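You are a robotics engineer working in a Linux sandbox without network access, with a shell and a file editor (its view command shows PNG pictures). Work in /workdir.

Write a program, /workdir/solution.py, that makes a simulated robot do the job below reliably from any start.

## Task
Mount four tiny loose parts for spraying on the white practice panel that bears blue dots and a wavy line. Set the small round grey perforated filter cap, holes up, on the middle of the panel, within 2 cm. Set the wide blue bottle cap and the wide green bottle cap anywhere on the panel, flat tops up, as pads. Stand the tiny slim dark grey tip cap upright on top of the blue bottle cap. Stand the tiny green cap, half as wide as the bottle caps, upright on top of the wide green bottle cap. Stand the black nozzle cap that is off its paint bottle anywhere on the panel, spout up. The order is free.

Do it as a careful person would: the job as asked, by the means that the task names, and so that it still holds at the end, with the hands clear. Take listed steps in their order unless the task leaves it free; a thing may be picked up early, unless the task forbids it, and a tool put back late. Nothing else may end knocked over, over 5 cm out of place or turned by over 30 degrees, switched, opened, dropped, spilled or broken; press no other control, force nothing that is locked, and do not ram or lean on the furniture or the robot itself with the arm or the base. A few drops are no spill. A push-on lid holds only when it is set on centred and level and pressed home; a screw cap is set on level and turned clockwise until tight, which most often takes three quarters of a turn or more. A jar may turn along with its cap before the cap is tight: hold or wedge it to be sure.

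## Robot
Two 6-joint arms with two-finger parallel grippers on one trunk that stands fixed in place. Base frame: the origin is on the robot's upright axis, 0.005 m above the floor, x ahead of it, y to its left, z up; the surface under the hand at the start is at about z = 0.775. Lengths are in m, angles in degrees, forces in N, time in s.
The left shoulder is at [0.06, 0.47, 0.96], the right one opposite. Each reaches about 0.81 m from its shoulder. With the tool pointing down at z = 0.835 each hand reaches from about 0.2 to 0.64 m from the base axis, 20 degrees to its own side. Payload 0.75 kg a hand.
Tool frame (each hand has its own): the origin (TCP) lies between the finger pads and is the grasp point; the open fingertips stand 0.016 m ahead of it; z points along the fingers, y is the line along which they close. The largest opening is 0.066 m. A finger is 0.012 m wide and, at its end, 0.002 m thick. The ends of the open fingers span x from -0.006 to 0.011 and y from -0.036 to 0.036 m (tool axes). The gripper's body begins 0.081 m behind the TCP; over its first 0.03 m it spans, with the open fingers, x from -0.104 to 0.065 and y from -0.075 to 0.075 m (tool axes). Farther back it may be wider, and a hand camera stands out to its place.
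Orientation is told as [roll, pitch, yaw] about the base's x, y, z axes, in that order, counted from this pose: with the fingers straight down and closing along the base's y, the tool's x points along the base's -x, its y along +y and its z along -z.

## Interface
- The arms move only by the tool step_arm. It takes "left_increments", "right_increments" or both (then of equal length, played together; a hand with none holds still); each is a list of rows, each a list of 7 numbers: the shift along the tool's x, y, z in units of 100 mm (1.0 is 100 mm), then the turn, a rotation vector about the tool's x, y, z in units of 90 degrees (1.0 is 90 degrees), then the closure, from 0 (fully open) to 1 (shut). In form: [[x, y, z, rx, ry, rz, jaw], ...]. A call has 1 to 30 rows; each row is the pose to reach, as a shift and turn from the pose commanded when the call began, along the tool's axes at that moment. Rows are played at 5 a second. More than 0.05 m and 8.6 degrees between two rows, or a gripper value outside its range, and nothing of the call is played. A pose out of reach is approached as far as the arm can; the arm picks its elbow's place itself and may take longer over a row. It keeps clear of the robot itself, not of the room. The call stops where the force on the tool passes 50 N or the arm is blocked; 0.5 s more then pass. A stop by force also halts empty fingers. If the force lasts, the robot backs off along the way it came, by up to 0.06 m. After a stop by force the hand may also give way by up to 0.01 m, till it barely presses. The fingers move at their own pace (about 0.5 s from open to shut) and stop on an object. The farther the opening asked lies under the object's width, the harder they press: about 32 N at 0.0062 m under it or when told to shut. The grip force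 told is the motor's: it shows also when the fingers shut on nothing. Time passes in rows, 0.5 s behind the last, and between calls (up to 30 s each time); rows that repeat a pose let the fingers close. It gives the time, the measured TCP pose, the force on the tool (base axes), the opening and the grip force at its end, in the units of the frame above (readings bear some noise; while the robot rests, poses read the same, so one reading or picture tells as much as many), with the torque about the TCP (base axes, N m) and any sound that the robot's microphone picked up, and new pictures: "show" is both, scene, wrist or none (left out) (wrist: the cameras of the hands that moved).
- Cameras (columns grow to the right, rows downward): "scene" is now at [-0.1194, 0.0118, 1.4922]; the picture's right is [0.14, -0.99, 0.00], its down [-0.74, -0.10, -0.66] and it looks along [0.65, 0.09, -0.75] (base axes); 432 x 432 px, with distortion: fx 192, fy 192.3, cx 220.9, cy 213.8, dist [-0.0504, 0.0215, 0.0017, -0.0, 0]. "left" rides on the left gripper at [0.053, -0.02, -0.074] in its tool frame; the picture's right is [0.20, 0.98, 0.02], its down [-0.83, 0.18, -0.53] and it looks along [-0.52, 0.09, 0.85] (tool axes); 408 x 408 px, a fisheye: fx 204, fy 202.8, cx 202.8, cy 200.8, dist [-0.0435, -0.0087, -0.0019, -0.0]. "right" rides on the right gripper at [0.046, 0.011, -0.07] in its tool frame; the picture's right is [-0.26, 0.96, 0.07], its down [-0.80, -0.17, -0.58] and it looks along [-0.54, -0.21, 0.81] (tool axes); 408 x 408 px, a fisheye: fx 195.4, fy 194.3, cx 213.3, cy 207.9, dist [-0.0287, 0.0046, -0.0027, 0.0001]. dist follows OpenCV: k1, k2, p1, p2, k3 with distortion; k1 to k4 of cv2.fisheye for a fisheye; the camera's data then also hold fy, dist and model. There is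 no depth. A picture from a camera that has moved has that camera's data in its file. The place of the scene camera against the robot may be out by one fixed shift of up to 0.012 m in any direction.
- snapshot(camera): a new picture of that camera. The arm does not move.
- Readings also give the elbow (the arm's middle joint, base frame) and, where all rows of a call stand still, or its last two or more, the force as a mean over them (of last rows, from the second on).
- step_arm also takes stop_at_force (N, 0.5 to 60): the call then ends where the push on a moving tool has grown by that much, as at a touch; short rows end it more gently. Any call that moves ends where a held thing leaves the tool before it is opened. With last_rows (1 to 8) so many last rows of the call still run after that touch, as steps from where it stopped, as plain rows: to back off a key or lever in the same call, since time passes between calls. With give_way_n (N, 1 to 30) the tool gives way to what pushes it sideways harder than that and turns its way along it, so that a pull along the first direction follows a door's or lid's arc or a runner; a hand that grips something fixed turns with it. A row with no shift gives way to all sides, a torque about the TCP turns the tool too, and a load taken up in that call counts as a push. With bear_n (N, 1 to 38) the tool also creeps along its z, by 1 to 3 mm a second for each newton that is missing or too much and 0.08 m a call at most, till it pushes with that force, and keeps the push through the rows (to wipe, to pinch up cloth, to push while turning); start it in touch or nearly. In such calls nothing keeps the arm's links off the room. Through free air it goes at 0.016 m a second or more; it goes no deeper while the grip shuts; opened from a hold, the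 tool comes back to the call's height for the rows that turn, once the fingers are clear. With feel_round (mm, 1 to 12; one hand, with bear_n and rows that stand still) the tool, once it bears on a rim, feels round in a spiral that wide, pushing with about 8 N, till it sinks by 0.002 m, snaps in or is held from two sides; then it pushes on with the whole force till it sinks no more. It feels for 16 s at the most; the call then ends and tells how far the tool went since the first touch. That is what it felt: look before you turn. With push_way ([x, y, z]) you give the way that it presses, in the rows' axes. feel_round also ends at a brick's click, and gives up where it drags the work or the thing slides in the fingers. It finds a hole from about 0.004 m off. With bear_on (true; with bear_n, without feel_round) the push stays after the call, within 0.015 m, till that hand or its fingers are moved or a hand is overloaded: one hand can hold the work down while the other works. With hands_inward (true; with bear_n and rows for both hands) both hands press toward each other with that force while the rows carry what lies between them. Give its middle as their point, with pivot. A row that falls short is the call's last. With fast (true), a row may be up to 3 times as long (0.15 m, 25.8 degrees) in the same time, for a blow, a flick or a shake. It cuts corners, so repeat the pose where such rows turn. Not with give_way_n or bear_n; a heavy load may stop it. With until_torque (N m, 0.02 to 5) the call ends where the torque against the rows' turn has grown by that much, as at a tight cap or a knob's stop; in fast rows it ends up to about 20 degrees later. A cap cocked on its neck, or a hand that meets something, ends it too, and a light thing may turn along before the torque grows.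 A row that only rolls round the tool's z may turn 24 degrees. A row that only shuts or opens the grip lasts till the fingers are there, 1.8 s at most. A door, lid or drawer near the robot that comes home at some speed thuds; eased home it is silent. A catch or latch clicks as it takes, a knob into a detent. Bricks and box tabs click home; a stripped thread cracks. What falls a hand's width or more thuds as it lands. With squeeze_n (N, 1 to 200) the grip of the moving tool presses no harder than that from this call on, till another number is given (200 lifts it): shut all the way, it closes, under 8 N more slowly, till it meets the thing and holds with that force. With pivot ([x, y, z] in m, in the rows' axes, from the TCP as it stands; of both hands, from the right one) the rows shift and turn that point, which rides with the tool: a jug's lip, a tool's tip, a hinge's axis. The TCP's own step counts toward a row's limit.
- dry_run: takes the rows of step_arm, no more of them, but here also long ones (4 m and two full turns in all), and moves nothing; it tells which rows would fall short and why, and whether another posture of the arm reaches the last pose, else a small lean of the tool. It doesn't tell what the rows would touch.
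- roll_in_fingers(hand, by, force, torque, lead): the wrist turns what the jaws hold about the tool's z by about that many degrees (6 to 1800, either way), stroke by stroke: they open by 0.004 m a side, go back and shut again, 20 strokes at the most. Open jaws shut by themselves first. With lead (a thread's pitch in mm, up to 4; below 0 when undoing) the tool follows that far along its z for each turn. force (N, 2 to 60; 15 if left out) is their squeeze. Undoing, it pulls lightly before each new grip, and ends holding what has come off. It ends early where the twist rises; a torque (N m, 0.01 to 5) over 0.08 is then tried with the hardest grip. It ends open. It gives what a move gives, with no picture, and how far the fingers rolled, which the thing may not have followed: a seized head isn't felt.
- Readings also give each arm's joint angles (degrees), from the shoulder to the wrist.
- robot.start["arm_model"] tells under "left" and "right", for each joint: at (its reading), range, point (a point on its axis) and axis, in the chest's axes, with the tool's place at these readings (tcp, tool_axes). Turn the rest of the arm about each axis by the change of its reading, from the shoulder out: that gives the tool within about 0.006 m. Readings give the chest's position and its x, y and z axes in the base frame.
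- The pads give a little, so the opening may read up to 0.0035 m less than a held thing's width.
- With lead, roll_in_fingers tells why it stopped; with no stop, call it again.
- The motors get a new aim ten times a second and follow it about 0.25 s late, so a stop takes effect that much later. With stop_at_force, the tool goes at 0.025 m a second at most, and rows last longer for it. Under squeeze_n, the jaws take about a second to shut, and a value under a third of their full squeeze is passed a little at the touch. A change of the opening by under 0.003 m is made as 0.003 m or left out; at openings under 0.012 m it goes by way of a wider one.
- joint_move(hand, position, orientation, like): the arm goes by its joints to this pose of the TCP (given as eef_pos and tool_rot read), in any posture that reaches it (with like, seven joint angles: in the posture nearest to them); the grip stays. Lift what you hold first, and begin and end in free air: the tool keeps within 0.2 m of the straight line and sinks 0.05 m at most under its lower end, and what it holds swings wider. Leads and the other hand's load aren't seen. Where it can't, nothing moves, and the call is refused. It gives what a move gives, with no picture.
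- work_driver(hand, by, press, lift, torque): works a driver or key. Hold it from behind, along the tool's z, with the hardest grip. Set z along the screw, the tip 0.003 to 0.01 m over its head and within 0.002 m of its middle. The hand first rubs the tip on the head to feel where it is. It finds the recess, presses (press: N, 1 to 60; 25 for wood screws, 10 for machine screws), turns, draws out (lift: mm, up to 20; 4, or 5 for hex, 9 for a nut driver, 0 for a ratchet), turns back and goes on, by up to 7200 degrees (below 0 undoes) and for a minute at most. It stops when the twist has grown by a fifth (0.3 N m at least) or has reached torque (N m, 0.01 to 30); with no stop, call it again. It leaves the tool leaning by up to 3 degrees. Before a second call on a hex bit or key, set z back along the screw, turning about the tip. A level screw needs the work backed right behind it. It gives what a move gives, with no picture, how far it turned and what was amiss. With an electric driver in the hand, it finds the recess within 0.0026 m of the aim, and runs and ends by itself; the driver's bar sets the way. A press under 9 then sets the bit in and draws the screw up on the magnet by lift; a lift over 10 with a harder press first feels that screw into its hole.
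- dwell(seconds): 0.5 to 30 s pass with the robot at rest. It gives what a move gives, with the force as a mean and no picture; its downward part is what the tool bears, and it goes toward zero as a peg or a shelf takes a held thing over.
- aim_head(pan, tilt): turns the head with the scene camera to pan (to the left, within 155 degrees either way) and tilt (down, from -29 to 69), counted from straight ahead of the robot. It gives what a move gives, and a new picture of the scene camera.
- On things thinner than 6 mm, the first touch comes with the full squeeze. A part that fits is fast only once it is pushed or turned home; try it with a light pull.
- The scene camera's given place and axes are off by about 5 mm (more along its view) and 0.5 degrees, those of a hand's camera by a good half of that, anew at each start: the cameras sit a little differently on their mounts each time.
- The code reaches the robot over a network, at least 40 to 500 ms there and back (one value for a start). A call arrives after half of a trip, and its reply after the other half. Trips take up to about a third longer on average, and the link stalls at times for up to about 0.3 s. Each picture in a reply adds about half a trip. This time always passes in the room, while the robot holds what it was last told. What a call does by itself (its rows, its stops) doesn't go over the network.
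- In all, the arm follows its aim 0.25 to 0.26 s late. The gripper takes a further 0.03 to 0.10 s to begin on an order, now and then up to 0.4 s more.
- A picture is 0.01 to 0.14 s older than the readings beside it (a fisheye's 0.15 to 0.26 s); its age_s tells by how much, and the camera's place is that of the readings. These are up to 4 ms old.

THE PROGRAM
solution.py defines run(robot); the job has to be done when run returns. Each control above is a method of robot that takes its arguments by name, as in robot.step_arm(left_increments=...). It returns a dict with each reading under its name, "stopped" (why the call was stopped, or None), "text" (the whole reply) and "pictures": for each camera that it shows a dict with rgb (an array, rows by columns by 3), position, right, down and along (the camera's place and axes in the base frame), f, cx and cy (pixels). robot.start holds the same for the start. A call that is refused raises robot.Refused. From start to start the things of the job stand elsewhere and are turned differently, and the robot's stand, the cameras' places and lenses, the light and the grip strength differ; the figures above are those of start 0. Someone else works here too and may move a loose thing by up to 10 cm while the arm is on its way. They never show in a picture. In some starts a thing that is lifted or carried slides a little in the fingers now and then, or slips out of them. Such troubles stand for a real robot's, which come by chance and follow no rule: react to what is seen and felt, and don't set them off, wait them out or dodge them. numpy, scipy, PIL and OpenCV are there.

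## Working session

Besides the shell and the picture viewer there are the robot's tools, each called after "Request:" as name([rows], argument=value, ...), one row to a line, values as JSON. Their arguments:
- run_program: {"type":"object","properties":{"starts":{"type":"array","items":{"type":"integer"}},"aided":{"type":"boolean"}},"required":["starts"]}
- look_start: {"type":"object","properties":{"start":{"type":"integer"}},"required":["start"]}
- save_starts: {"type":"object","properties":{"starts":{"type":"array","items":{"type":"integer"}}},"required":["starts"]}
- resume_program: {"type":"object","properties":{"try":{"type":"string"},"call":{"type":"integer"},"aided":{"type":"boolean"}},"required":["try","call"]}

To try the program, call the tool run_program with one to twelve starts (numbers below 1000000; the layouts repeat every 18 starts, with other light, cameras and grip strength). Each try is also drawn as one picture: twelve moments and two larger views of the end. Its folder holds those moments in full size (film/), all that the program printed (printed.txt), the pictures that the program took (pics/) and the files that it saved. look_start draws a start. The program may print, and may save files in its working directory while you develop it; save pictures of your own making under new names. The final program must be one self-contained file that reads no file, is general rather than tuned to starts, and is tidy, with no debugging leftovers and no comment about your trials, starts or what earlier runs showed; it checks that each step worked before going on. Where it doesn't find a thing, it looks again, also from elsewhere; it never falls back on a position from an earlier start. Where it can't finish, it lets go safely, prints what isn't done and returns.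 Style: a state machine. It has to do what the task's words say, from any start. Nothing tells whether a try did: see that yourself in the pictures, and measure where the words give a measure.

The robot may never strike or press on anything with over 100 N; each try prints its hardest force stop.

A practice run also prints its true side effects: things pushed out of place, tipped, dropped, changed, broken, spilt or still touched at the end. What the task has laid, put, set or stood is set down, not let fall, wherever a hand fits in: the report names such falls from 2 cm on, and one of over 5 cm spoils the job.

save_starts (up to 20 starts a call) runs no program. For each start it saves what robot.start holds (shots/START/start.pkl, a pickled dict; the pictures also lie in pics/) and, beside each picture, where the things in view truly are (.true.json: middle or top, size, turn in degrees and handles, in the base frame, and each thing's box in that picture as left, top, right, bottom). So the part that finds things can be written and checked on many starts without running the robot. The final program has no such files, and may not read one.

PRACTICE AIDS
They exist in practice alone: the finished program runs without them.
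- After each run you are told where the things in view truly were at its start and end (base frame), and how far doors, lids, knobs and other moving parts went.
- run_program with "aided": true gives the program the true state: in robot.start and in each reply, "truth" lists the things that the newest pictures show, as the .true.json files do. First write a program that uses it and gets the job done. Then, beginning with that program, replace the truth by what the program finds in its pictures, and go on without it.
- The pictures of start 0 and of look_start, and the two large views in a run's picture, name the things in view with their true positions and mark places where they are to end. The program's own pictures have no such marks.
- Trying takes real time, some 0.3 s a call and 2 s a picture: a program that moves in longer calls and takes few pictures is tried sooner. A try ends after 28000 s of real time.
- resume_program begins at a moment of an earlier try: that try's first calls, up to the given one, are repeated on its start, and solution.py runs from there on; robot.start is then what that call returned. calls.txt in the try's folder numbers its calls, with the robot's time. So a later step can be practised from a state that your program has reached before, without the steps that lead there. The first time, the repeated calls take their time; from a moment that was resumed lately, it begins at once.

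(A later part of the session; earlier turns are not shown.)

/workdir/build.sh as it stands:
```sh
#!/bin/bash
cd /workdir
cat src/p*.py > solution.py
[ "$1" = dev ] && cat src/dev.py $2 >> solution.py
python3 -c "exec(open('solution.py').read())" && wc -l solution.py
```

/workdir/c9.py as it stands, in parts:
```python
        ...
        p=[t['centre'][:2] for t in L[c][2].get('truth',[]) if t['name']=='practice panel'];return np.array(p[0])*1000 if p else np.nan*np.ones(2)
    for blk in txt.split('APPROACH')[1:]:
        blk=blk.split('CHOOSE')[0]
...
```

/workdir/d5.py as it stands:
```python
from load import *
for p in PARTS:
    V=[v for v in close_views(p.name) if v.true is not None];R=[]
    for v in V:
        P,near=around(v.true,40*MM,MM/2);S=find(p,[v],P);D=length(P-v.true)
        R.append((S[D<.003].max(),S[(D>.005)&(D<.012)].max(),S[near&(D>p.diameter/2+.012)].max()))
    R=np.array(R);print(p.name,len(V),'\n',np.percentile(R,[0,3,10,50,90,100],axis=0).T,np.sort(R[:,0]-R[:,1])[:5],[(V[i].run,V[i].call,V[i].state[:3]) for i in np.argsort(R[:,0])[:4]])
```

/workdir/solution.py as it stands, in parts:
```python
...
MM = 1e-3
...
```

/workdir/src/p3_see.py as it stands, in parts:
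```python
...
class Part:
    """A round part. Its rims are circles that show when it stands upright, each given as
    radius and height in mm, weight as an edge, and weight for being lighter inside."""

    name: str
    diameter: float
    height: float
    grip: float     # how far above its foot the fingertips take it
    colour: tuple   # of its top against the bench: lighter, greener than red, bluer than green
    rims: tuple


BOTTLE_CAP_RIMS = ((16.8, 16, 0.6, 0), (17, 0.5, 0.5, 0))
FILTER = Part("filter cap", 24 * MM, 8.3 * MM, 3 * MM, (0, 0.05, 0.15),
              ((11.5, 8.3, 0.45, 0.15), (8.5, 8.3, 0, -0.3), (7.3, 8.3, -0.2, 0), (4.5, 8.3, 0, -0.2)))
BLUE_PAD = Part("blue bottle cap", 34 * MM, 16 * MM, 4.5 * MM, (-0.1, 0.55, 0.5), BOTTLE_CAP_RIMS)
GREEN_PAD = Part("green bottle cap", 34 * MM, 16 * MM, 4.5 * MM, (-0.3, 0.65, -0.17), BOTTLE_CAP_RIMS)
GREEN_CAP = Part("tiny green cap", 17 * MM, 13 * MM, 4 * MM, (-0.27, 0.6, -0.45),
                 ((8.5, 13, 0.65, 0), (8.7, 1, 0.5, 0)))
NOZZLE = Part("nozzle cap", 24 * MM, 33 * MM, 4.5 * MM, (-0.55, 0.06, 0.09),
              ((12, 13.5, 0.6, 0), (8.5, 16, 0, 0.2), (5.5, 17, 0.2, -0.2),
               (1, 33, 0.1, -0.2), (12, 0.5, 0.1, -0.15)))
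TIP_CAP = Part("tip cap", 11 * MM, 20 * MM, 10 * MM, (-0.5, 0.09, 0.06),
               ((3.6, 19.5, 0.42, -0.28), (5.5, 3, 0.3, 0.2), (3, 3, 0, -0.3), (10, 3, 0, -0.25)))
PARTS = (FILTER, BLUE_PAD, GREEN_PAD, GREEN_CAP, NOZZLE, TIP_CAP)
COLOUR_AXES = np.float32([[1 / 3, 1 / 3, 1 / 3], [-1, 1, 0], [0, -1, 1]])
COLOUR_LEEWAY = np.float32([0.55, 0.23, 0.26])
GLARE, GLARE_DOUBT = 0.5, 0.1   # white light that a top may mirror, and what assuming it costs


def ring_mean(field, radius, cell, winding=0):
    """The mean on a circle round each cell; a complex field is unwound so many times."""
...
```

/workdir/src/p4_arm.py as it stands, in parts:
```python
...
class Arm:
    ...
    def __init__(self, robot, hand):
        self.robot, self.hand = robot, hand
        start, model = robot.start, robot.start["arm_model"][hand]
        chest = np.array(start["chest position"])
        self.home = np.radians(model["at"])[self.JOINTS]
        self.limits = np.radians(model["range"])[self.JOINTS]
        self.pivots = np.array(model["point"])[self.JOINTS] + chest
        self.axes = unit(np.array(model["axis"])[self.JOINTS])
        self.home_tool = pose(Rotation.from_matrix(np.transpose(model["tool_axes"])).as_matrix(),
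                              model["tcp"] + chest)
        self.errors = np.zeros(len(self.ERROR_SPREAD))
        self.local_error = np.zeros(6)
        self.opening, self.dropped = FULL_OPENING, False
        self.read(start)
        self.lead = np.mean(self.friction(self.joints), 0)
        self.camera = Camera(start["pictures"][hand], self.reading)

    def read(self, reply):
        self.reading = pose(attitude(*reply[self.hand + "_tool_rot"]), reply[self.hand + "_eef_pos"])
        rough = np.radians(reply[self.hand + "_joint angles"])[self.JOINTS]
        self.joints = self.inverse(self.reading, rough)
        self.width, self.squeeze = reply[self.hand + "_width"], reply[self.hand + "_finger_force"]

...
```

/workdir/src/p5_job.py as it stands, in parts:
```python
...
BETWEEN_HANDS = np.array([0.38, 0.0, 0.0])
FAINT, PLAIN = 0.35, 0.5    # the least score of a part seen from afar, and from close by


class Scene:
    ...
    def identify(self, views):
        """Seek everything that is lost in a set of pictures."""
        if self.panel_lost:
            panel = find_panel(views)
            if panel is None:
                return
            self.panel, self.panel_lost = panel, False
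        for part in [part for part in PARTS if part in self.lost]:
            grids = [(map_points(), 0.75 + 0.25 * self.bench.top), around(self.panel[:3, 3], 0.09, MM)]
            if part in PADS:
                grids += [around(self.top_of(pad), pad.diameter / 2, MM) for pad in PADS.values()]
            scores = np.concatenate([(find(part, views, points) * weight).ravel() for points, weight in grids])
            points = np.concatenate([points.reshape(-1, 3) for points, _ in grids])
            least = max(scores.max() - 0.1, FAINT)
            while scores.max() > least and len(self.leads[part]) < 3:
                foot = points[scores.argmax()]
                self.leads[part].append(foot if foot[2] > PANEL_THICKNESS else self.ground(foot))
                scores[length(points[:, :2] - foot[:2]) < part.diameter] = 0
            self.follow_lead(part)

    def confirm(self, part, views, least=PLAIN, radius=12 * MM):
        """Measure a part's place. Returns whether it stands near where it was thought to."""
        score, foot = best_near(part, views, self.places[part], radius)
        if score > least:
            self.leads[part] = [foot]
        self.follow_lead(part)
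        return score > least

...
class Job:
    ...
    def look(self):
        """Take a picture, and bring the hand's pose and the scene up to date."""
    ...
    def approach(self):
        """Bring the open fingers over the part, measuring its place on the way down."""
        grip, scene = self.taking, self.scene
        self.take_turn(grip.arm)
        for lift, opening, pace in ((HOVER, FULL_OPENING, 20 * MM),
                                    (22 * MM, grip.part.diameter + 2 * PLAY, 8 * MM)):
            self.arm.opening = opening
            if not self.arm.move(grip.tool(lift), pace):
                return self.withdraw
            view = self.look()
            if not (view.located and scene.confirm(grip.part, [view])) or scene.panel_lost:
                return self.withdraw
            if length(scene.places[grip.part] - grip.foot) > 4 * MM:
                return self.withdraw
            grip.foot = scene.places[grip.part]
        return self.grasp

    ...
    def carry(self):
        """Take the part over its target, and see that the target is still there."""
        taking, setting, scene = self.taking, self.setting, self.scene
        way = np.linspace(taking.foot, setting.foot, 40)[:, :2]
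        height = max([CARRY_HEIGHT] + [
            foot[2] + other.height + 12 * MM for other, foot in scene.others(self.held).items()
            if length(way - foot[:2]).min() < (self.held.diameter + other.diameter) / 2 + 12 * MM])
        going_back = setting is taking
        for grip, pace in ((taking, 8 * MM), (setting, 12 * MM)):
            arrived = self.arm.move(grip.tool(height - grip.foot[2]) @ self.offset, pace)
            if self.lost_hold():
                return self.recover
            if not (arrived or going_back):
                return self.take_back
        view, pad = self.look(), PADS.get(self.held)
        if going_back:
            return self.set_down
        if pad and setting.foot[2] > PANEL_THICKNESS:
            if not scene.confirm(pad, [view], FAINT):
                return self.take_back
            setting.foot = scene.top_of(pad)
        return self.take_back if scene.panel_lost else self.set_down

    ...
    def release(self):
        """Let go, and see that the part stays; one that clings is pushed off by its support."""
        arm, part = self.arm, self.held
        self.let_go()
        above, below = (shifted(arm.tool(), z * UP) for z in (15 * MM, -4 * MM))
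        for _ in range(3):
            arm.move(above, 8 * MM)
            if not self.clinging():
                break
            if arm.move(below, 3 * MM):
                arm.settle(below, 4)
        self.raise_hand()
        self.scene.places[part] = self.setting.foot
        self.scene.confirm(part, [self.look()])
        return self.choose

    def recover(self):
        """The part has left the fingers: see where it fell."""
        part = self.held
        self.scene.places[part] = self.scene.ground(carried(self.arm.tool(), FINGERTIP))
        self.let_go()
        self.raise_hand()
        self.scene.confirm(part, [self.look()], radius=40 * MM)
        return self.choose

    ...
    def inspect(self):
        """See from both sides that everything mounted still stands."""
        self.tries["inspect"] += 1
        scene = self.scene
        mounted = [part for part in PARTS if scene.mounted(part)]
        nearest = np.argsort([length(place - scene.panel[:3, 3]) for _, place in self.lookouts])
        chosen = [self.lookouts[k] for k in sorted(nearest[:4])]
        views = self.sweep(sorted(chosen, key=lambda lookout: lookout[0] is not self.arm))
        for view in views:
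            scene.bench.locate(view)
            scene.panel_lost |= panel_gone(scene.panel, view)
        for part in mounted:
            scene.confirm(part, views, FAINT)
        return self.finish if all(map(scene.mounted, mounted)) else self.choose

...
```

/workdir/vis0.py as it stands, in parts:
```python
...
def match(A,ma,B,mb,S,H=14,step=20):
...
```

Request:
run_program(starts=[70,71,72,73,76,80], aided=true)

```text
start 70: the program ran to its end; ended at 576 s after 340 calls; force stops 0; side effects: tip cap tipped; picture: runs/021_start70/film.png
truly, at the start (base frame, m): filter cap middle [0.478, -0.171, 0.789], turned -44.0 degrees; practice panel middle [0.35, -0.141, 0.787], turned 102.0 degrees; bottle cap middle [0.495, -0.247, 0.793], turned -75.0 degrees; bottle cap middle [0.485, 0.161, 0.793], turned -72.0 degrees; small tip cap middle [0.285, -0.36, 0.795], turned 36.0 degrees; spare green cap middle [0.268, 0.093, 0.792], turned 57.0 degrees; nozzle cap middle [0.399, 0.146, 0.802], turned -73.0 degrees; airbrush needle stop middle [0.604, -0.4, 0.791], turned to 0.0 degrees (shut 0.0, open 360.0); airbrush middle [0.599, -0.465, 0.794], turned -82.0 degrees; nozzle cap middle [0.738, -0.441, 0.925], turned -89.0 degrees
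truly, at the end (base frame, m): filter cap middle [0.35, -0.14, 0.792], turned 42.0 degrees; practice panel middle [0.35, -0.14, 0.787], turned 102.0 degrees; bottle cap middle [0.336, -0.195, 0.796], turned -45.0 degrees; bottle cap middle [0.315, -0.096, 0.796], turned -100.0 degrees; small tip cap middle [0.313, -0.373, 0.79], turned 65.0 degrees; spare green cap middle [0.316, -0.098, 0.811], turned 43.0 degrees; nozzle cap middle [0.387, -0.182, 0.805], turned -89.0 degrees; kitchen roll middle [0.451, 0.532, 0.904], turned -8.0 degrees; measuring jug middle [0.611, 0.415, 0.843], turned -100.0 degrees; airbrush needle stop middle [0.604, -0.4, 0.791], turned to 0.0 degrees (shut 0.0, open 360.0); airbrush middle [0.599, -0.465, 0.794], turned -82.0 degrees; mixing cup middle [0.626, 0.304, 0.805], turned -119.0 degrees
truly, parts that move: airbrush needle stop turns from 0 (shut) to 360 (open) degrees: 0 at the start, 0 to 0 on the way, 0 at the end; paint mixer shaft turns from 0 (shut) to 360 (open) degrees: 0 at the start, 0 to 0 on the way, 0 at the end; airbrush air button slides from 0 (shut) to 2 (open) mm: -0 at the start, -0 to -0 on the way, -0 at the end
DROP filter cap 73 [(0, 68)] lost 0.26 / 0.22
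DROP blue bottle cap 129 [(0, 49)] lost 0.97 / 0.45
DROP green bottle cap 184 [(0, 32)] found 0.95 / 0.32
DROP tiny green cap 216 [(0, 26)] found 1.07 / 0.42
DROP nozzle cap 250 [(0, 61)] lost 0.74 / 0.33
DROP tip cap 331 [(97, 30)] lost 0.45 / 0.41
Not done: the tip cap is not mounted.
sur cho app gra car rec cho sea * cho app gra car rec cho sea * cho app gra car rec * cho app gra car rec * cho app gra car rec cho sea * cho app wit cho sea cho app gra car rec cho ins fin | real 748 cpu 139 MB 347

start 71: the program ran to its end; ended at 697 s after 358 calls; force stops 0; side effects: filter cap tipped; paint black/cap tipped; paint black/cap on the floor; paint black/cap was dropped, not set down; picture: runs/021_start71/film.png
truly, at the start (base frame, m): filter cap middle [0.474, -0.276, 0.793], turned 133.0 degrees; practice panel middle [0.354, 0.037, 0.79], turned -140.0 degrees; bottle cap middle [0.503, -0.201, 0.797], turned -101.0 degrees; bottle cap middle [0.527, 0.192, 0.797], turned -95.0 degrees; small tip cap middle [0.396, -0.118, 0.799], turned -100.0 degrees; spare green cap middle [0.336, 0.171, 0.795], turned -33.0 degrees; nozzle cap middle [0.461, 0.211, 0.805], turned -121.0 degrees; airbrush needle stop middle [0.596, -0.364, 0.794], turned to 0.0 degrees (shut 0.0, open 360.0)
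truly, at the end (base frame, m): filter cap middle [0.3, 0.026, 0.796], turned -132.0 degrees; practice panel middle [0.354, 0.037, 0.79], turned -140.0 degrees; bottle cap middle [0.333, -0.015, 0.8], turned -73.0 degrees; bottle cap middle [0.378, 0.088, 0.8], turned -64.0 degrees; small tip cap middle [0.334, -0.016, 0.818], turned -88.0 degrees; spare green cap middle [0.385, 0.087, 0.814], turned -34.0 degrees; kitchen roll middle [0.609, 0.522, 0.912], turned 125.0 degrees; airbrush needle stop middle [0.596, -0.364, 0.794], turned to 0.0 degrees (shut 0.0, open 360.0); airbrush middle [0.585, -0.428, 0.797], turned -88.0 degrees; detail brush middle [0.661, -0.446, 0.791], turned 165.0 degrees; cleaning pot lid middle [0.656, -0.537, 0.845], turned -131.0 degrees; nozzle cap middle [0.726, -0.417, 0.929], turned -94.0 degrees
truly, parts that move: airbrush needle stop turns from 0 (shut) to 360 (open) degrees: 0 at the start, 0 to 0 on the way, 0 at the end; paint mixer shaft turns from 0 (shut) to 360 (open) degrees: 0 at the start, 0 to 0 on the way, 0 at the end; airbrush air button slides from 0 (shut) to 2 (open) mm: -0 at the start, -0 to -0 on the way, -0 at the end
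DROP filter cap 74 [(180, 50)] lost 0.44 / 0.28
DROP blue bottle cap 110 [(0, 35)] found 1.01 / 0.22
DROP green bottle cap 144 [(0, 49)] lost 0.83 / 0.22
DROP nozzle cap 219 [(118, 161)] lost 0.30 / 0.27
DROP tip cap 328 [(0, 32)] found 0.83 / 0.50
Not done: the filter cap is not mounted.
sur cho app gra car rec cho sea cho app gra car rec * cho app gra car rec cho sea * * cho app gra car rec cho sea cho app wit cho app wit cho app wit cho app wit cho app wit cho app wit cho app wit cho app wit cho app wit * cho app gra car rec * cho ins fin | real 884 cpu 150 MB 350

start 72: the program ran to its end; ended at 751 s after 386 calls; force stops 0; side effects: paint black/cap tipped; green cap tipped; tip cap tipped; picture: runs/021_start72/film.png
truly, at the start (base frame, m): filter cap middle [0.402, -0.083, 0.779], turned -165.0 degrees; practice panel middle [0.39, 0.03, 0.777], turned 138.0 degrees; bottle cap middle [0.509, -0.178, 0.783], turned -94.0 degrees; bottle cap middle [0.53, 0.223, 0.783], turned -105.0 degrees; small tip cap middle [0.464, -0.204, 0.785], turned -40.0 degrees; spare green cap middle [0.403, 0.286, 0.782], turned 101.0 degrees; nozzle cap middle [0.465, 0.215, 0.792], turned -88.0 degrees; mixing cup middle [0.656, 0.346, 0.795], turned -53.0 degrees; measuring jug middle [0.673, 0.448, 0.833], turned -127.0 degrees; kitchen roll middle [0.656, 0.608, 0.9], turned 137.0 degrees; air hose middle [0.682, 0.04, 0.784]; mixing cup middle [0.809, 0.363, 0.795], turned -86.0 degrees; used paper wad middle [0.818, 0.258, 0.789]; airbrush needle stop middle [0.606, -0.35, 0.781], turned to 0.0 degrees (shut 0.0, open 360.0)
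truly, at the end (base frame, m): filter cap middle [0.389, 0.031, 0.782], turned 144.0 degrees; practice panel middle [0.39, 0.03, 0.777], turned 138.0 degrees; bottle cap middle [0.411, -0.021, 0.786], turned -76.0 degrees; bottle cap middle [0.369, 0.083, 0.786], turned -128.0 degrees; spare green cap middle [0.414, 0.118, 0.782], turned 29.0 degrees; nozzle cap middle [0.351, 0.166, 0.785], turned 40.0 degrees; airbrush needle stop middle [0.606, -0.35, 0.781], turned to 0.0 degrees (shut 0.0, open 360.0); airbrush middle [0.597, -0.415, 0.784], turned -87.0 degrees; mixing cup middle [0.656, 0.346, 0.795], turned -53.0 degrees; measuring jug middle [0.673, 0.448, 0.833], turned -127.0 degrees; detail brush middle [0.673, -0.431, 0.778], turned 167.0 degrees; kitchen roll middle [0.656, 0.608, 0.9], turned 137.0 degrees
truly, parts that move: airbrush needle stop turns from 0 (shut) to 360 (open) degrees: 0 at the start, 0 to 0 on the way, 0 at the end; paint mixer shaft turns from 0 (shut) to 360 (open) degrees: 0 at the start, 0 to 0 on the way, 0 at the end; airbrush air button slides from 0 (shut) to 2 (open) mm: -0 at the start, -0 to -0 on the way, -0 at the end; airbrush paint lever turns from 0 (shut) to 22 (open) degrees: -0 at the start, -0 to -0 on the way, -0 at the end
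DROP filter cap 73 [(0, 32)] found 0.81 / 0.24
DROP blue bottle cap 112 [(0, 36)] found 0.95 / 0.30
DROP green bottle cap 148 [(0, 18)] found 0.81 / 0.23
DROP tiny green cap 182 [(180, 35)] lost 0.39 / 0.25
DROP nozzle cap 227 [(118, 83)] lost 0.51 / 0.45
DROP tip cap 290 [(97, 51)] lost 0.53 / 0.39
Not done: the tiny green cap is not mounted.
Not done: the tip cap is not mounted.
sur cho app gra car rec * cho app gra car rec * cho app gra car rec * cho app gra car rec cho sea cho app wit cho app gra car rec cho sea cho app wit * cho app gra car rec cho sea cho app wit cho app wit cho app wit cho ins cho sea * cho app wit cho app wit cho fin | real 966 cpu 159 MB 354

start 73: the program ran to its end; ended at 548 s after 311 calls; force stops 0; side effects: tip cap tipped; picture: runs/021_start73/film.png
truly, at the start (base frame, m): filter cap middle [0.353, -0.212, 0.791], turned 47.0 degrees; practice panel middle [0.274, -0.052, 0.789], turned 74.0 degrees; bottle cap middle [0.473, -0.211, 0.795], turned -66.0 degrees; bottle cap middle [0.463, 0.182, 0.795], turned -94.0 degrees; small tip cap middle [0.379, -0.326, 0.797], turned -22.0 degrees; spare green cap middle [0.281, 0.124, 0.794], turned 111.0 degrees; nozzle cap middle [0.394, 0.17, 0.804], turned -104.0 degrees; used cotton swab middle [0.606, 0.11, 0.789], turned -85.0 degrees; air hose middle [0.611, 0.016, 0.796]; mixing cup middle [0.58, 0.319, 0.807], turned -74.0 degrees; airbrush needle stop middle [0.577, -0.381, 0.793], turned to 0.0 degrees (shut 0.0, open 360.0); airbrush middle [0.572, -0.446, 0.796], turned -83.0 degrees; nozzle cap middle [0.711, -0.423, 0.927], turned -89.0 degrees
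truly, at the end (base frame, m): filter cap middle [0.275, -0.052, 0.794], turned 32.0 degrees; practice panel middle [0.273, -0.052, 0.789], turned 73.0 degrees; bottle cap middle [0.235, -0.094, 0.798], turned -33.0 degrees; bottle cap middle [0.264, 0.002, 0.798], turned -124.0 degrees; small tip cap middle [0.288, -0.199, 0.792], turned -2.0 degrees; spare green cap middle [0.264, 0.001, 0.813], turned 103.0 degrees; nozzle cap middle [0.31, -0.01, 0.807], turned -105.0 degrees; mixing cup middle [0.58, 0.319, 0.807], turned -74.0 degrees; airbrush needle stop middle [0.577, -0.381, 0.793], turned to 0.0 degrees (shut 0.0, open 360.0); airbrush middle [0.572, -0.446, 0.796], turned -83.0 degrees; measuring jug middle [0.652, 0.53, 0.845], turned -25.0 degrees; detail brush middle [0.649, -0.457, 0.79], turned 170.0 degrees; nozzle cap middle [0.711, -0.423, 0.927], turned -89.0 degrees; cleaning pot lid middle [0.661, -0.539, 0.844], turned -76.0 degrees
truly, parts that move: airbrush needle stop turns from 0 (shut) to 360 (open) degrees: 0 at the start, 0 to 0 on the way, 0 at the end; paint mixer shaft turns from 0 (shut) to 360 (open) degrees: 0 at the start, 0 to 0 on the way, 0 at the end; airbrush paint lever turns from 0 (shut) to 22 (open) degrees: -0 at the start, -0 to -0 on the way, -0 at the end; airbrush air button slides from 0 (shut) to 2 (open) mm: -0 at the start, -0 to -0 on the way, -0 at the end
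DROP filter cap 73 [(0, 170)] lost 0.24 / 0.21
DROP blue bottle cap 125 [(0, 30)] found 0.94 / 0.35
DROP green bottle cap 163 [(0, 30)] found 0.85 / 0.34
DROP tiny green cap 196 [(0, 32)] found 1.09 / 0.40
DROP nozzle cap 230 [(0, 35)] found 1.15 / 0.33
DROP tip cap 264 [(97, 54)] lost 0.40 / 0.38
Not done: the tip cap is not mounted.
sur cho app gra car rec cho sea * cho app gra car rec * cho app gra car rec * cho app gra car rec * cho app gra car rec * cho app gra car rec cho sea cho app wit cho app wit cho app wit cho ins fin | real 664 cpu 116 MB 352

start 76: the program ran to its end; ended at 652 s after 353 calls; force stops 0; side effects: paint black/cap tipped; green cap tipped; tip cap tipped; picture: runs/021_start76/film.png
truly, at the start (base frame, m): filter cap middle [0.369, -0.183, 0.782], turned 108.0 degrees; practice panel middle [0.328, 0.014, 0.779], turned -92.0 degrees; bottle cap middle [0.51, -0.169, 0.786], turned -50.0 degrees; bottle cap middle [0.485, 0.207, 0.786], turned -142.0 degrees; spare green cap middle [0.403, 0.108, 0.784], turned 116.0 degrees; nozzle cap middle [0.415, 0.215, 0.794], turned -93.0 degrees
truly, at the end (base frame, m): filter cap middle [0.328, 0.016, 0.785], turned 131.0 degrees; practice panel middle [0.328, 0.014, 0.779], turned -92.0 degrees; bottle cap middle [0.301, -0.036, 0.789], turned -5.0 degrees; bottle cap middle [0.307, 0.061, 0.789], turned -159.0 degrees; spare green cap middle [0.305, 0.065, 0.803], turned -128.0 degrees; nozzle cap middle [0.39, 0.083, 0.788], turned 149.0 degrees; kitchen roll middle [0.49, 0.58, 0.9], turned -23.0 degrees; mixing cup middle [0.578, 0.403, 0.798], turned -78.0 degrees; measuring jug middle [0.642, 0.495, 0.836], turned -76.0 degrees; airbrush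 needle stop middle [0.639, -0.327, 0.783], turned to 0.0 degrees (shut 0.0, open 360.0); airbrush middle [0.64, -0.392, 0.787], turned -78.0 degrees
truly, parts that move: airbrush needle stop turns from 0 (shut) to 360 (open) degrees: 0 at the start, 0 to 0 on the way, 0 at the end; airbrush air button slides from 0 (shut) to 2 (open) mm: -0 at the start, -0 to -0 on the way, -0 at the end
DROP filter cap 74 [(0, 37)] found 0.99 / 0.31
DROP filter cap 88 [(0, 29)] found 0.72 / 0.33
DROP blue bottle cap 122 [(0, 52)] lost 0.86 / 0.31
DROP green bottle cap 179 [(0, 33)] found 0.88 / 0.30
DROP tiny green cap 213 [(180, 68)] lost 0.39 / 0.35
DROP nozzle cap 270 [(118, 28)] lost 0.42 / 0.34
DROP tip cap 306 [(97, 39)] found 0.51 / 0.49
Not done: the nozzle cap is not mounted.
Not done: the tip cap is not mounted.
sur cho app gra car rec cho app gra car rec * cho app gra car rec cho sea * cho app gra car rec * cho app gra car rec cho sea * cho app gra car rec cho sea cho app gra car rec cho app wit cho sea cho app wit cho app wit cho ins fin | real 829 cpu 149 MB 354

start 80: the program ran to its end; ended at 585 s after 346 calls; force stops 0; side effects: paint black/cap tipped; paint black/cap was dropped, not set down; picture: runs/021_start80/film.png
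truly, at the start (base frame, m): filter cap middle [0.497, -0.104, 0.781], turned -71.0 degrees; practice panel middle [0.401, 0.076, 0.778], turned -43.0 degrees; bottle cap middle [0.506, -0.181, 0.785], turned -108.0 degrees; bottle cap middle [0.524, 0.21, 0.785], turned -139.0 degrees; small tip cap middle [0.395, -0.079, 0.787], turned 55.0 degrees; spare green cap middle [0.378, 0.282, 0.783], turned 84.0 degrees; nozzle cap middle [0.464, 0.209, 0.793], turned -68.0 degrees; mixing cup middle [0.686, 0.388, 0.797], turned -95.0 degrees; air hose middle [0.655, 0.037, 0.785]; mixing cup middle [0.802, 0.373, 0.797], turned -79.0 degrees; measuring jug middle [0.771, 0.497, 0.835], turned -55.0 degrees; used paper wad middle [0.814, 0.255, 0.79]
truly, at the end (base frame, m): filter cap middle [0.401, 0.075, 0.784], turned -43.0 degrees; practice panel middle [0.402, 0.076, 0.778], turned -43.0 degrees; bottle cap middle [0.422, 0.023, 0.788], turned -82.0 degrees; bottle cap middle [0.383, 0.127, 0.788], turned -127.0 degrees; spare green cap middle [0.383, 0.126, 0.802], turned 69.0 degrees; nozzle cap middle [0.43, 0.201, 0.789], turned -22.0 degrees; airbrush needle stop middle [0.606, -0.354, 0.782], turned to 0.0 degrees (shut 0.0, open 360.0); airbrush middle [0.597, -0.419, 0.785], turned -86.0 degrees
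truly, parts that move: airbrush needle stop turns from 0 (shut) to 360 (open) degrees: 0 at the start, 0 to 0 on the way, 0 at the end; paint mixer shaft turns from 0 (shut) to 360 (open) degrees: 0 at the start, 0 to 0 on the way, 0 at the end; airbrush air button slides from 0 (shut) to 2 (open) mm: -0 at the start, -0 to -0 on the way, -0 at the end
DROP filter cap 73 [(0, 29)] found 1.04 / 0.20
DROP blue bottle cap 110 [(0, 36)] found 0.95 / 0.35
DROP green bottle cap 147 [(0, 31)] found 0.77 / 0.33
DROP tiny green cap 181 [(0, 34)] found 1.00 / 0.38
DROP nozzle cap 216 [(90, 86)] lost 0.49 / 0.34
DROP tip cap 276 [(0, 33)] found 1.38 / 0.37
sur cho app gra car rec * cho app gra car rec * cho app gra car rec * cho app gra car rec * cho app gra car rec cho sea cho app wit * cho app gra car rec * cho ins cho sea * cho fin | real 752 cpu 133 MB 346
```

```bash
cd /workdir && ./build.sh >/dev/null; grep -n "STOPPED" -B7 runs/021_start76/dev.txt | cut -c1-130 | head -12; python3 - <<'E'
import re
for s,names in ((71,['nozzle']),(72,['nozzle','tiny','tip']),(73,['tip']),(76,['tiny','tip']),(80,['nozzle'])):
  for n in names:
    o=[];seen=False
    for l in open('runs/021_start%d/dev.txt'%s):
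        if l[0]!=' ' and l.strip():st=l[:3]
        m=re.match(r'   find (.*) (\d+) \[(.*)\] (\S+)',l)
        if m and m[1].startswith(n):
            seen|=st=='REC'
            if seen:o.append(st.lower()+m[4][1:])
    print(s,n,' '.join(o))
E
python3 d5.py | grep -A1 cap | grep -v "^--"
```

```text
74-   look 78 374 le [-0.3 -0.4  0.3] [0.1 0.1 0. ] w 42.0 tips [350.2 -84.3  30.6] | fi [351. -85.] foot 778.0 tilt 0
75-   find filter cap 1 [350.  -84.3   3. ] 0.95 / 0.24
76-GRASP t=145
77-   mv 79 r [350.  -84.3   6.2] err [0.8 0.7 2.7] [ 0.3 -0.2 -0.1] F [2.5, 2.1, 5.9]
78-   fingers 82 0.0 -> 22.9 6.0
79-CARRY t=151
80-   mv 83 r [350.  -84.2  39.1] err [-0.7 -0.7 -3.8] [-0.4  0.2  0.2] F [-0.1, -1.0, -9.6]
81:   STOPPED 84 stopped in row 7 (right hand): the held thing left the tool; the commanded pose is now the measured one
71 nozzle rec.30 sea.43 sea.12 app.59 app.67 app.54 app.59 app.63 app.60 app.54 app.62 app.63 app.62 app.58 app.67 app.58 app.66 rel.04 rel.05 rel.75 rel.64 ins.54
72 nozzle rec.51 sea.40 sea.33 app.89 app.01 rel.66 rel.65 rel.85 rel.75 ins.29 sea.39 sea.23
72 tiny rec.39 sea.44 sea.40 sea.06 sea0.64 app.68 app.34 sea.43 sea.43 sea.05 sea0.66 app.67 app.17 sea.50 sea.53 sea.17 sea0.73 app.55 app.30 sea.43 sea.47 sea.03 sea0.74 app.41
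72 tip rec.53 sea.37 sea.19 sea.17 sea.03 app.45 app.48 sea.37 sea.17 sea.12 sea.11 app.48
73 tip rec.40 sea.42 sea.28 sea.13 sea.17 app.45 app.39 app.41
76 tiny rec.39 sea.42 sea.11 sea.03 sea0.67 app.78 app.54 rel.81 rel.82 rel.57 rel.63 ins.59
76 tip rec.51 app.43 sea.40 sea.37 sea.15 sea.15 app.46 app.44
80 nozzle rec.49 sea.43 sea.37 app.72 app.68 app.82 rel.62 rel.61 rel.63 rel.71 ins.42
filter cap 94 
 [[0.62 0.64 0.77 0.98 1.11 1.22]
blue bottle cap 107 
 [[ 0.07  0.57  0.8   0.99  1.13  1.18]
green bottle cap 111 
 [[ 0.73  0.8   0.84  0.92  0.99  1.05]
tiny green cap 91 
 [[ 0.51  0.66  0.76  0.98  1.13  1.22]
nozzle cap 101 
 [[0.68 0.73 0.84 1.09 1.3  1.53]
tip cap 90 
 [[0.24 0.87 0.98 1.18 1.34 1.5 ]
```

```bash
cd /workdir && python3 - <<'E'
import glob,re,numpy as np
np.set_printoptions(precision=2,suppress=True,linewidth=200)
T={}
for f in sorted(glob.glob('runs/01[89]*/dev.txt')):
    for l in open(f):
        if l[0]!=' ' and l.strip():st=l.split()[0]
        m=re.match(r'   (?:find|rev) (.*) (\d+) \[(.*)\] (\S+)',l)
        if m and st in('INSPECT','APPROACH') and ('019' in f or m[1][:3] in('noz','tip')):T.setdefault((st,m[1]),[]).append(float(m[4]))
for k,v in sorted(T.items()):print(k,np.sort(v)[:7])
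def sub(f,a,b):
    s=open(f).read();assert s.count(a)==1,(f,a);open(f,'w').write(s.replace(a,b))
s=open('src/p3_see.py').read();a=s.index('    rims: tuple\n');b=s.index('PARTS = (')
open('src/p3_see.py','w').write(s[:a]+'''    rims: tuple
    faint: float = 0.35     # the least score that it has from afar or partly hidden
    plain: float = 0.5      # the least score that it has from close by


BOTTLE_CAP_RIMS = ((16.8, 16, 0.6, 0), (17, 0.5, 0.5, 0))
FILTER = Part("filter cap", 24 * MM, 8.3 * MM, grip=3 * MM, colour=(0, 0.05, 0.15),
              rims=((11.5, 8.3, 0.45, 0.15), (8.5, 8.3, 0, -0.3),
                    (7.3, 8.3, -0.2, 0), (4.5, 8.3, 0, -0.2)))
BLUE_PAD = Part("blue bottle cap", 34 * MM, 16 * MM, grip=4.5 * MM, colour=(-0.1, 0.55, 0.5),
                rims=BOTTLE_CAP_RIMS)
GREEN_PAD = Part("green bottle cap", 34 * MM, 16 * MM, grip=4.5 * MM, colour=(-0.3, 0.65, -0.17),
                 rims=BOTTLE_CAP_RIMS)
GREEN_CAP = Part("tiny green cap", 17 * MM, 13 * MM, grip=4 * MM, colour=(-0.27, 0.6, -0.45),
                 rims=((8.5, 13, 0.65, 0), (8.7, 1, 0.5, 0)))
NOZZLE = Part("nozzle cap", 24 * MM, 33 * MM, grip=4.5 * MM, colour=(-0.55, 0.06, 0.09),
              rims=((12, 13.5, 0.6, 0), (8.5, 16, 0, 0.2), (5.5, 17, 0.2, -0.2),
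                    (1, 33, 0.1, -0.2), (12, 0.5, 0.1, -0.15)), faint=0.45, plain=0.55)
TIP_CAP = Part("tip cap", 11 * MM, 20 * MM, grip=10 * MM, colour=(-0.5, 0.09, 0.06),
               rims=((3.6, 19.5, 0.42, -0.28), (5.5, 3, 0.3, 0.2),
                     (3, 3, 0, -0.3), (10, 3, 0, -0.25)), plain=0.58)
'''+s[b:])
f='src/p5_job.py'
sub(f,'''FAINT, PLAIN = 0.35, 0.5    # the least score of a part seen from afar, and from close by
''','')
sub(f,'- 0.1, FAINT)','- 0.1, part.faint)')
sub(f,'least=PLAIN, radius','least, radius')
sub(f,'scene.confirm(grip.part, [view]))','scene.confirm(grip.part, [view], grip.part.plain))')
sub(f,'(pad, [view], FAINT)','(pad, [view], pad.faint)')
sub(f,'confirm(part, [self.look()])','confirm(part, [self.look()], part.plain)')
sub(f,'[self.look()], radius','[self.look()], part.plain, radius')
sub(f,'(part, views, FAINT)','(part, views, part.faint)')
sub('src/p4_arm.py','''        self.limits = np.radians(model["range"])[self.JOINTS]
''','')
E
./build.sh; grep -n "limits\|FAINT\|PLAIN" solution.py; for f in src/p*.py; do awk -v f=$f 'length>100{print f":"FNR": "$0}' $f; done
```

```text
('APPROACH', 'blue bottle cap') [0.9  0.95 0.97 0.98 0.98 0.99 1.  ]
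('APPROACH', 'filter cap') [0.22 0.9  0.92 0.95 0.96 0.98 1.  ]
('APPROACH', 'green bottle cap') [0.83 0.85 0.86 0.86 0.86 0.88 0.89]
('APPROACH', 'nozzle cap') [0.67 0.7  0.76 0.77 0.8  0.8  0.8 ]
('APPROACH', 'tiny green cap') [0.86 0.89 0.9  0.93 0.95 0.97 0.98]
('APPROACH', 'tip cap') [0.36 0.4  0.42 0.88 0.93 0.96 1.  ]
('INSPECT', 'blue bottle cap') [0.73 0.75 0.78 0.78 0.79 0.79 0.85]
('INSPECT', 'filter cap') [0.54 0.67 0.73 0.76 0.76 0.77 0.79]
('INSPECT', 'green bottle cap') [0.67 0.79 0.83 0.88 0.9  0.9  0.96]
('INSPECT', 'nozzle cap') [0.77 0.81 0.83 0.83 0.95 0.98 0.99]
('INSPECT', 'tiny green cap') [0.63 0.75 0.75 0.82 0.82 0.83 0.85]
('INSPECT', 'tip cap') [0.55 0.57 0.62 0.68 0.71 0.72 0.73]
1135 solution.py
958:        return hanging > max(PLAIN, best_near(grip.part, [view], grip.foot, PLAY + 4 * MM)[0])
src/p3_see.py:130:     contrast, seen = outline_contrast(whiteness([view]), panel[:3, 3], np.arctan2(panel[1, 0], panel[0, 0]))
src/p4_arm.py:28:         self.reading = pose(attitude(*reply[self.hand + "_tool_rot"]), reply[self.hand + "_eef_pos"])
src/p4_arm.py:62:         return self.error_basis(joints) @ self.errors + self.local_error - [0, 0, BENCH_GUESS, 0, 0, 0]
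src/p4_arm.py:127:                 joints = self.inverse(nudged(nudged(start, share * change), -self.error(joints)), joints)
src/p5_job.py:112:             grids = [(map_points(), 0.75 + 0.25 * self.bench.top), around(self.panel[:3, 3], 0.09, MM)]
src/p5_job.py:115:             scores = np.concatenate([(find(part, views, points) * weight).ravel() for points, weight in grids])
src/p5_job.py:146:             return self.mounted(pad) and length(foot - self.top_of(pad)) < (pad.diameter - part.diameter) / 2
src/p5_job.py:160:         return self.free(part, [self.panel[:3, 3]] if part == FILTER else carried(self.panel, PANEL_SPOTS))
src/p5_job.py:164:         spots = [spot for spot in self.free(part, BETWEEN_HANDS + at_height(lattice(0.12, 0.02), 0), 25 * MM)
src/p5_job.py:240:         hanging = max(best_near(grip.part, [view], carried(view.tool, as_held + [0, y, 0]), 4 * MM)[0]
src/p5_job.py:275:             if part in scene.lost or scene.mounted(part) or self.tries["move", part] >= MOST_ATTEMPTS:
src/p5_job.py:277:             for targets in (scene.targets(part), scene.stopovers(part)) if scene.targets(part) else ():
src/p5_job.py:279:                 plan = plan_transfer(self.arms, part, scene.places[part], targets, twist, scene.others(part))
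src/p5_job.py:306:             if not (view.located and scene.confirm(grip.part, [view], grip.part.plain)) or scene.panel_lost:
```

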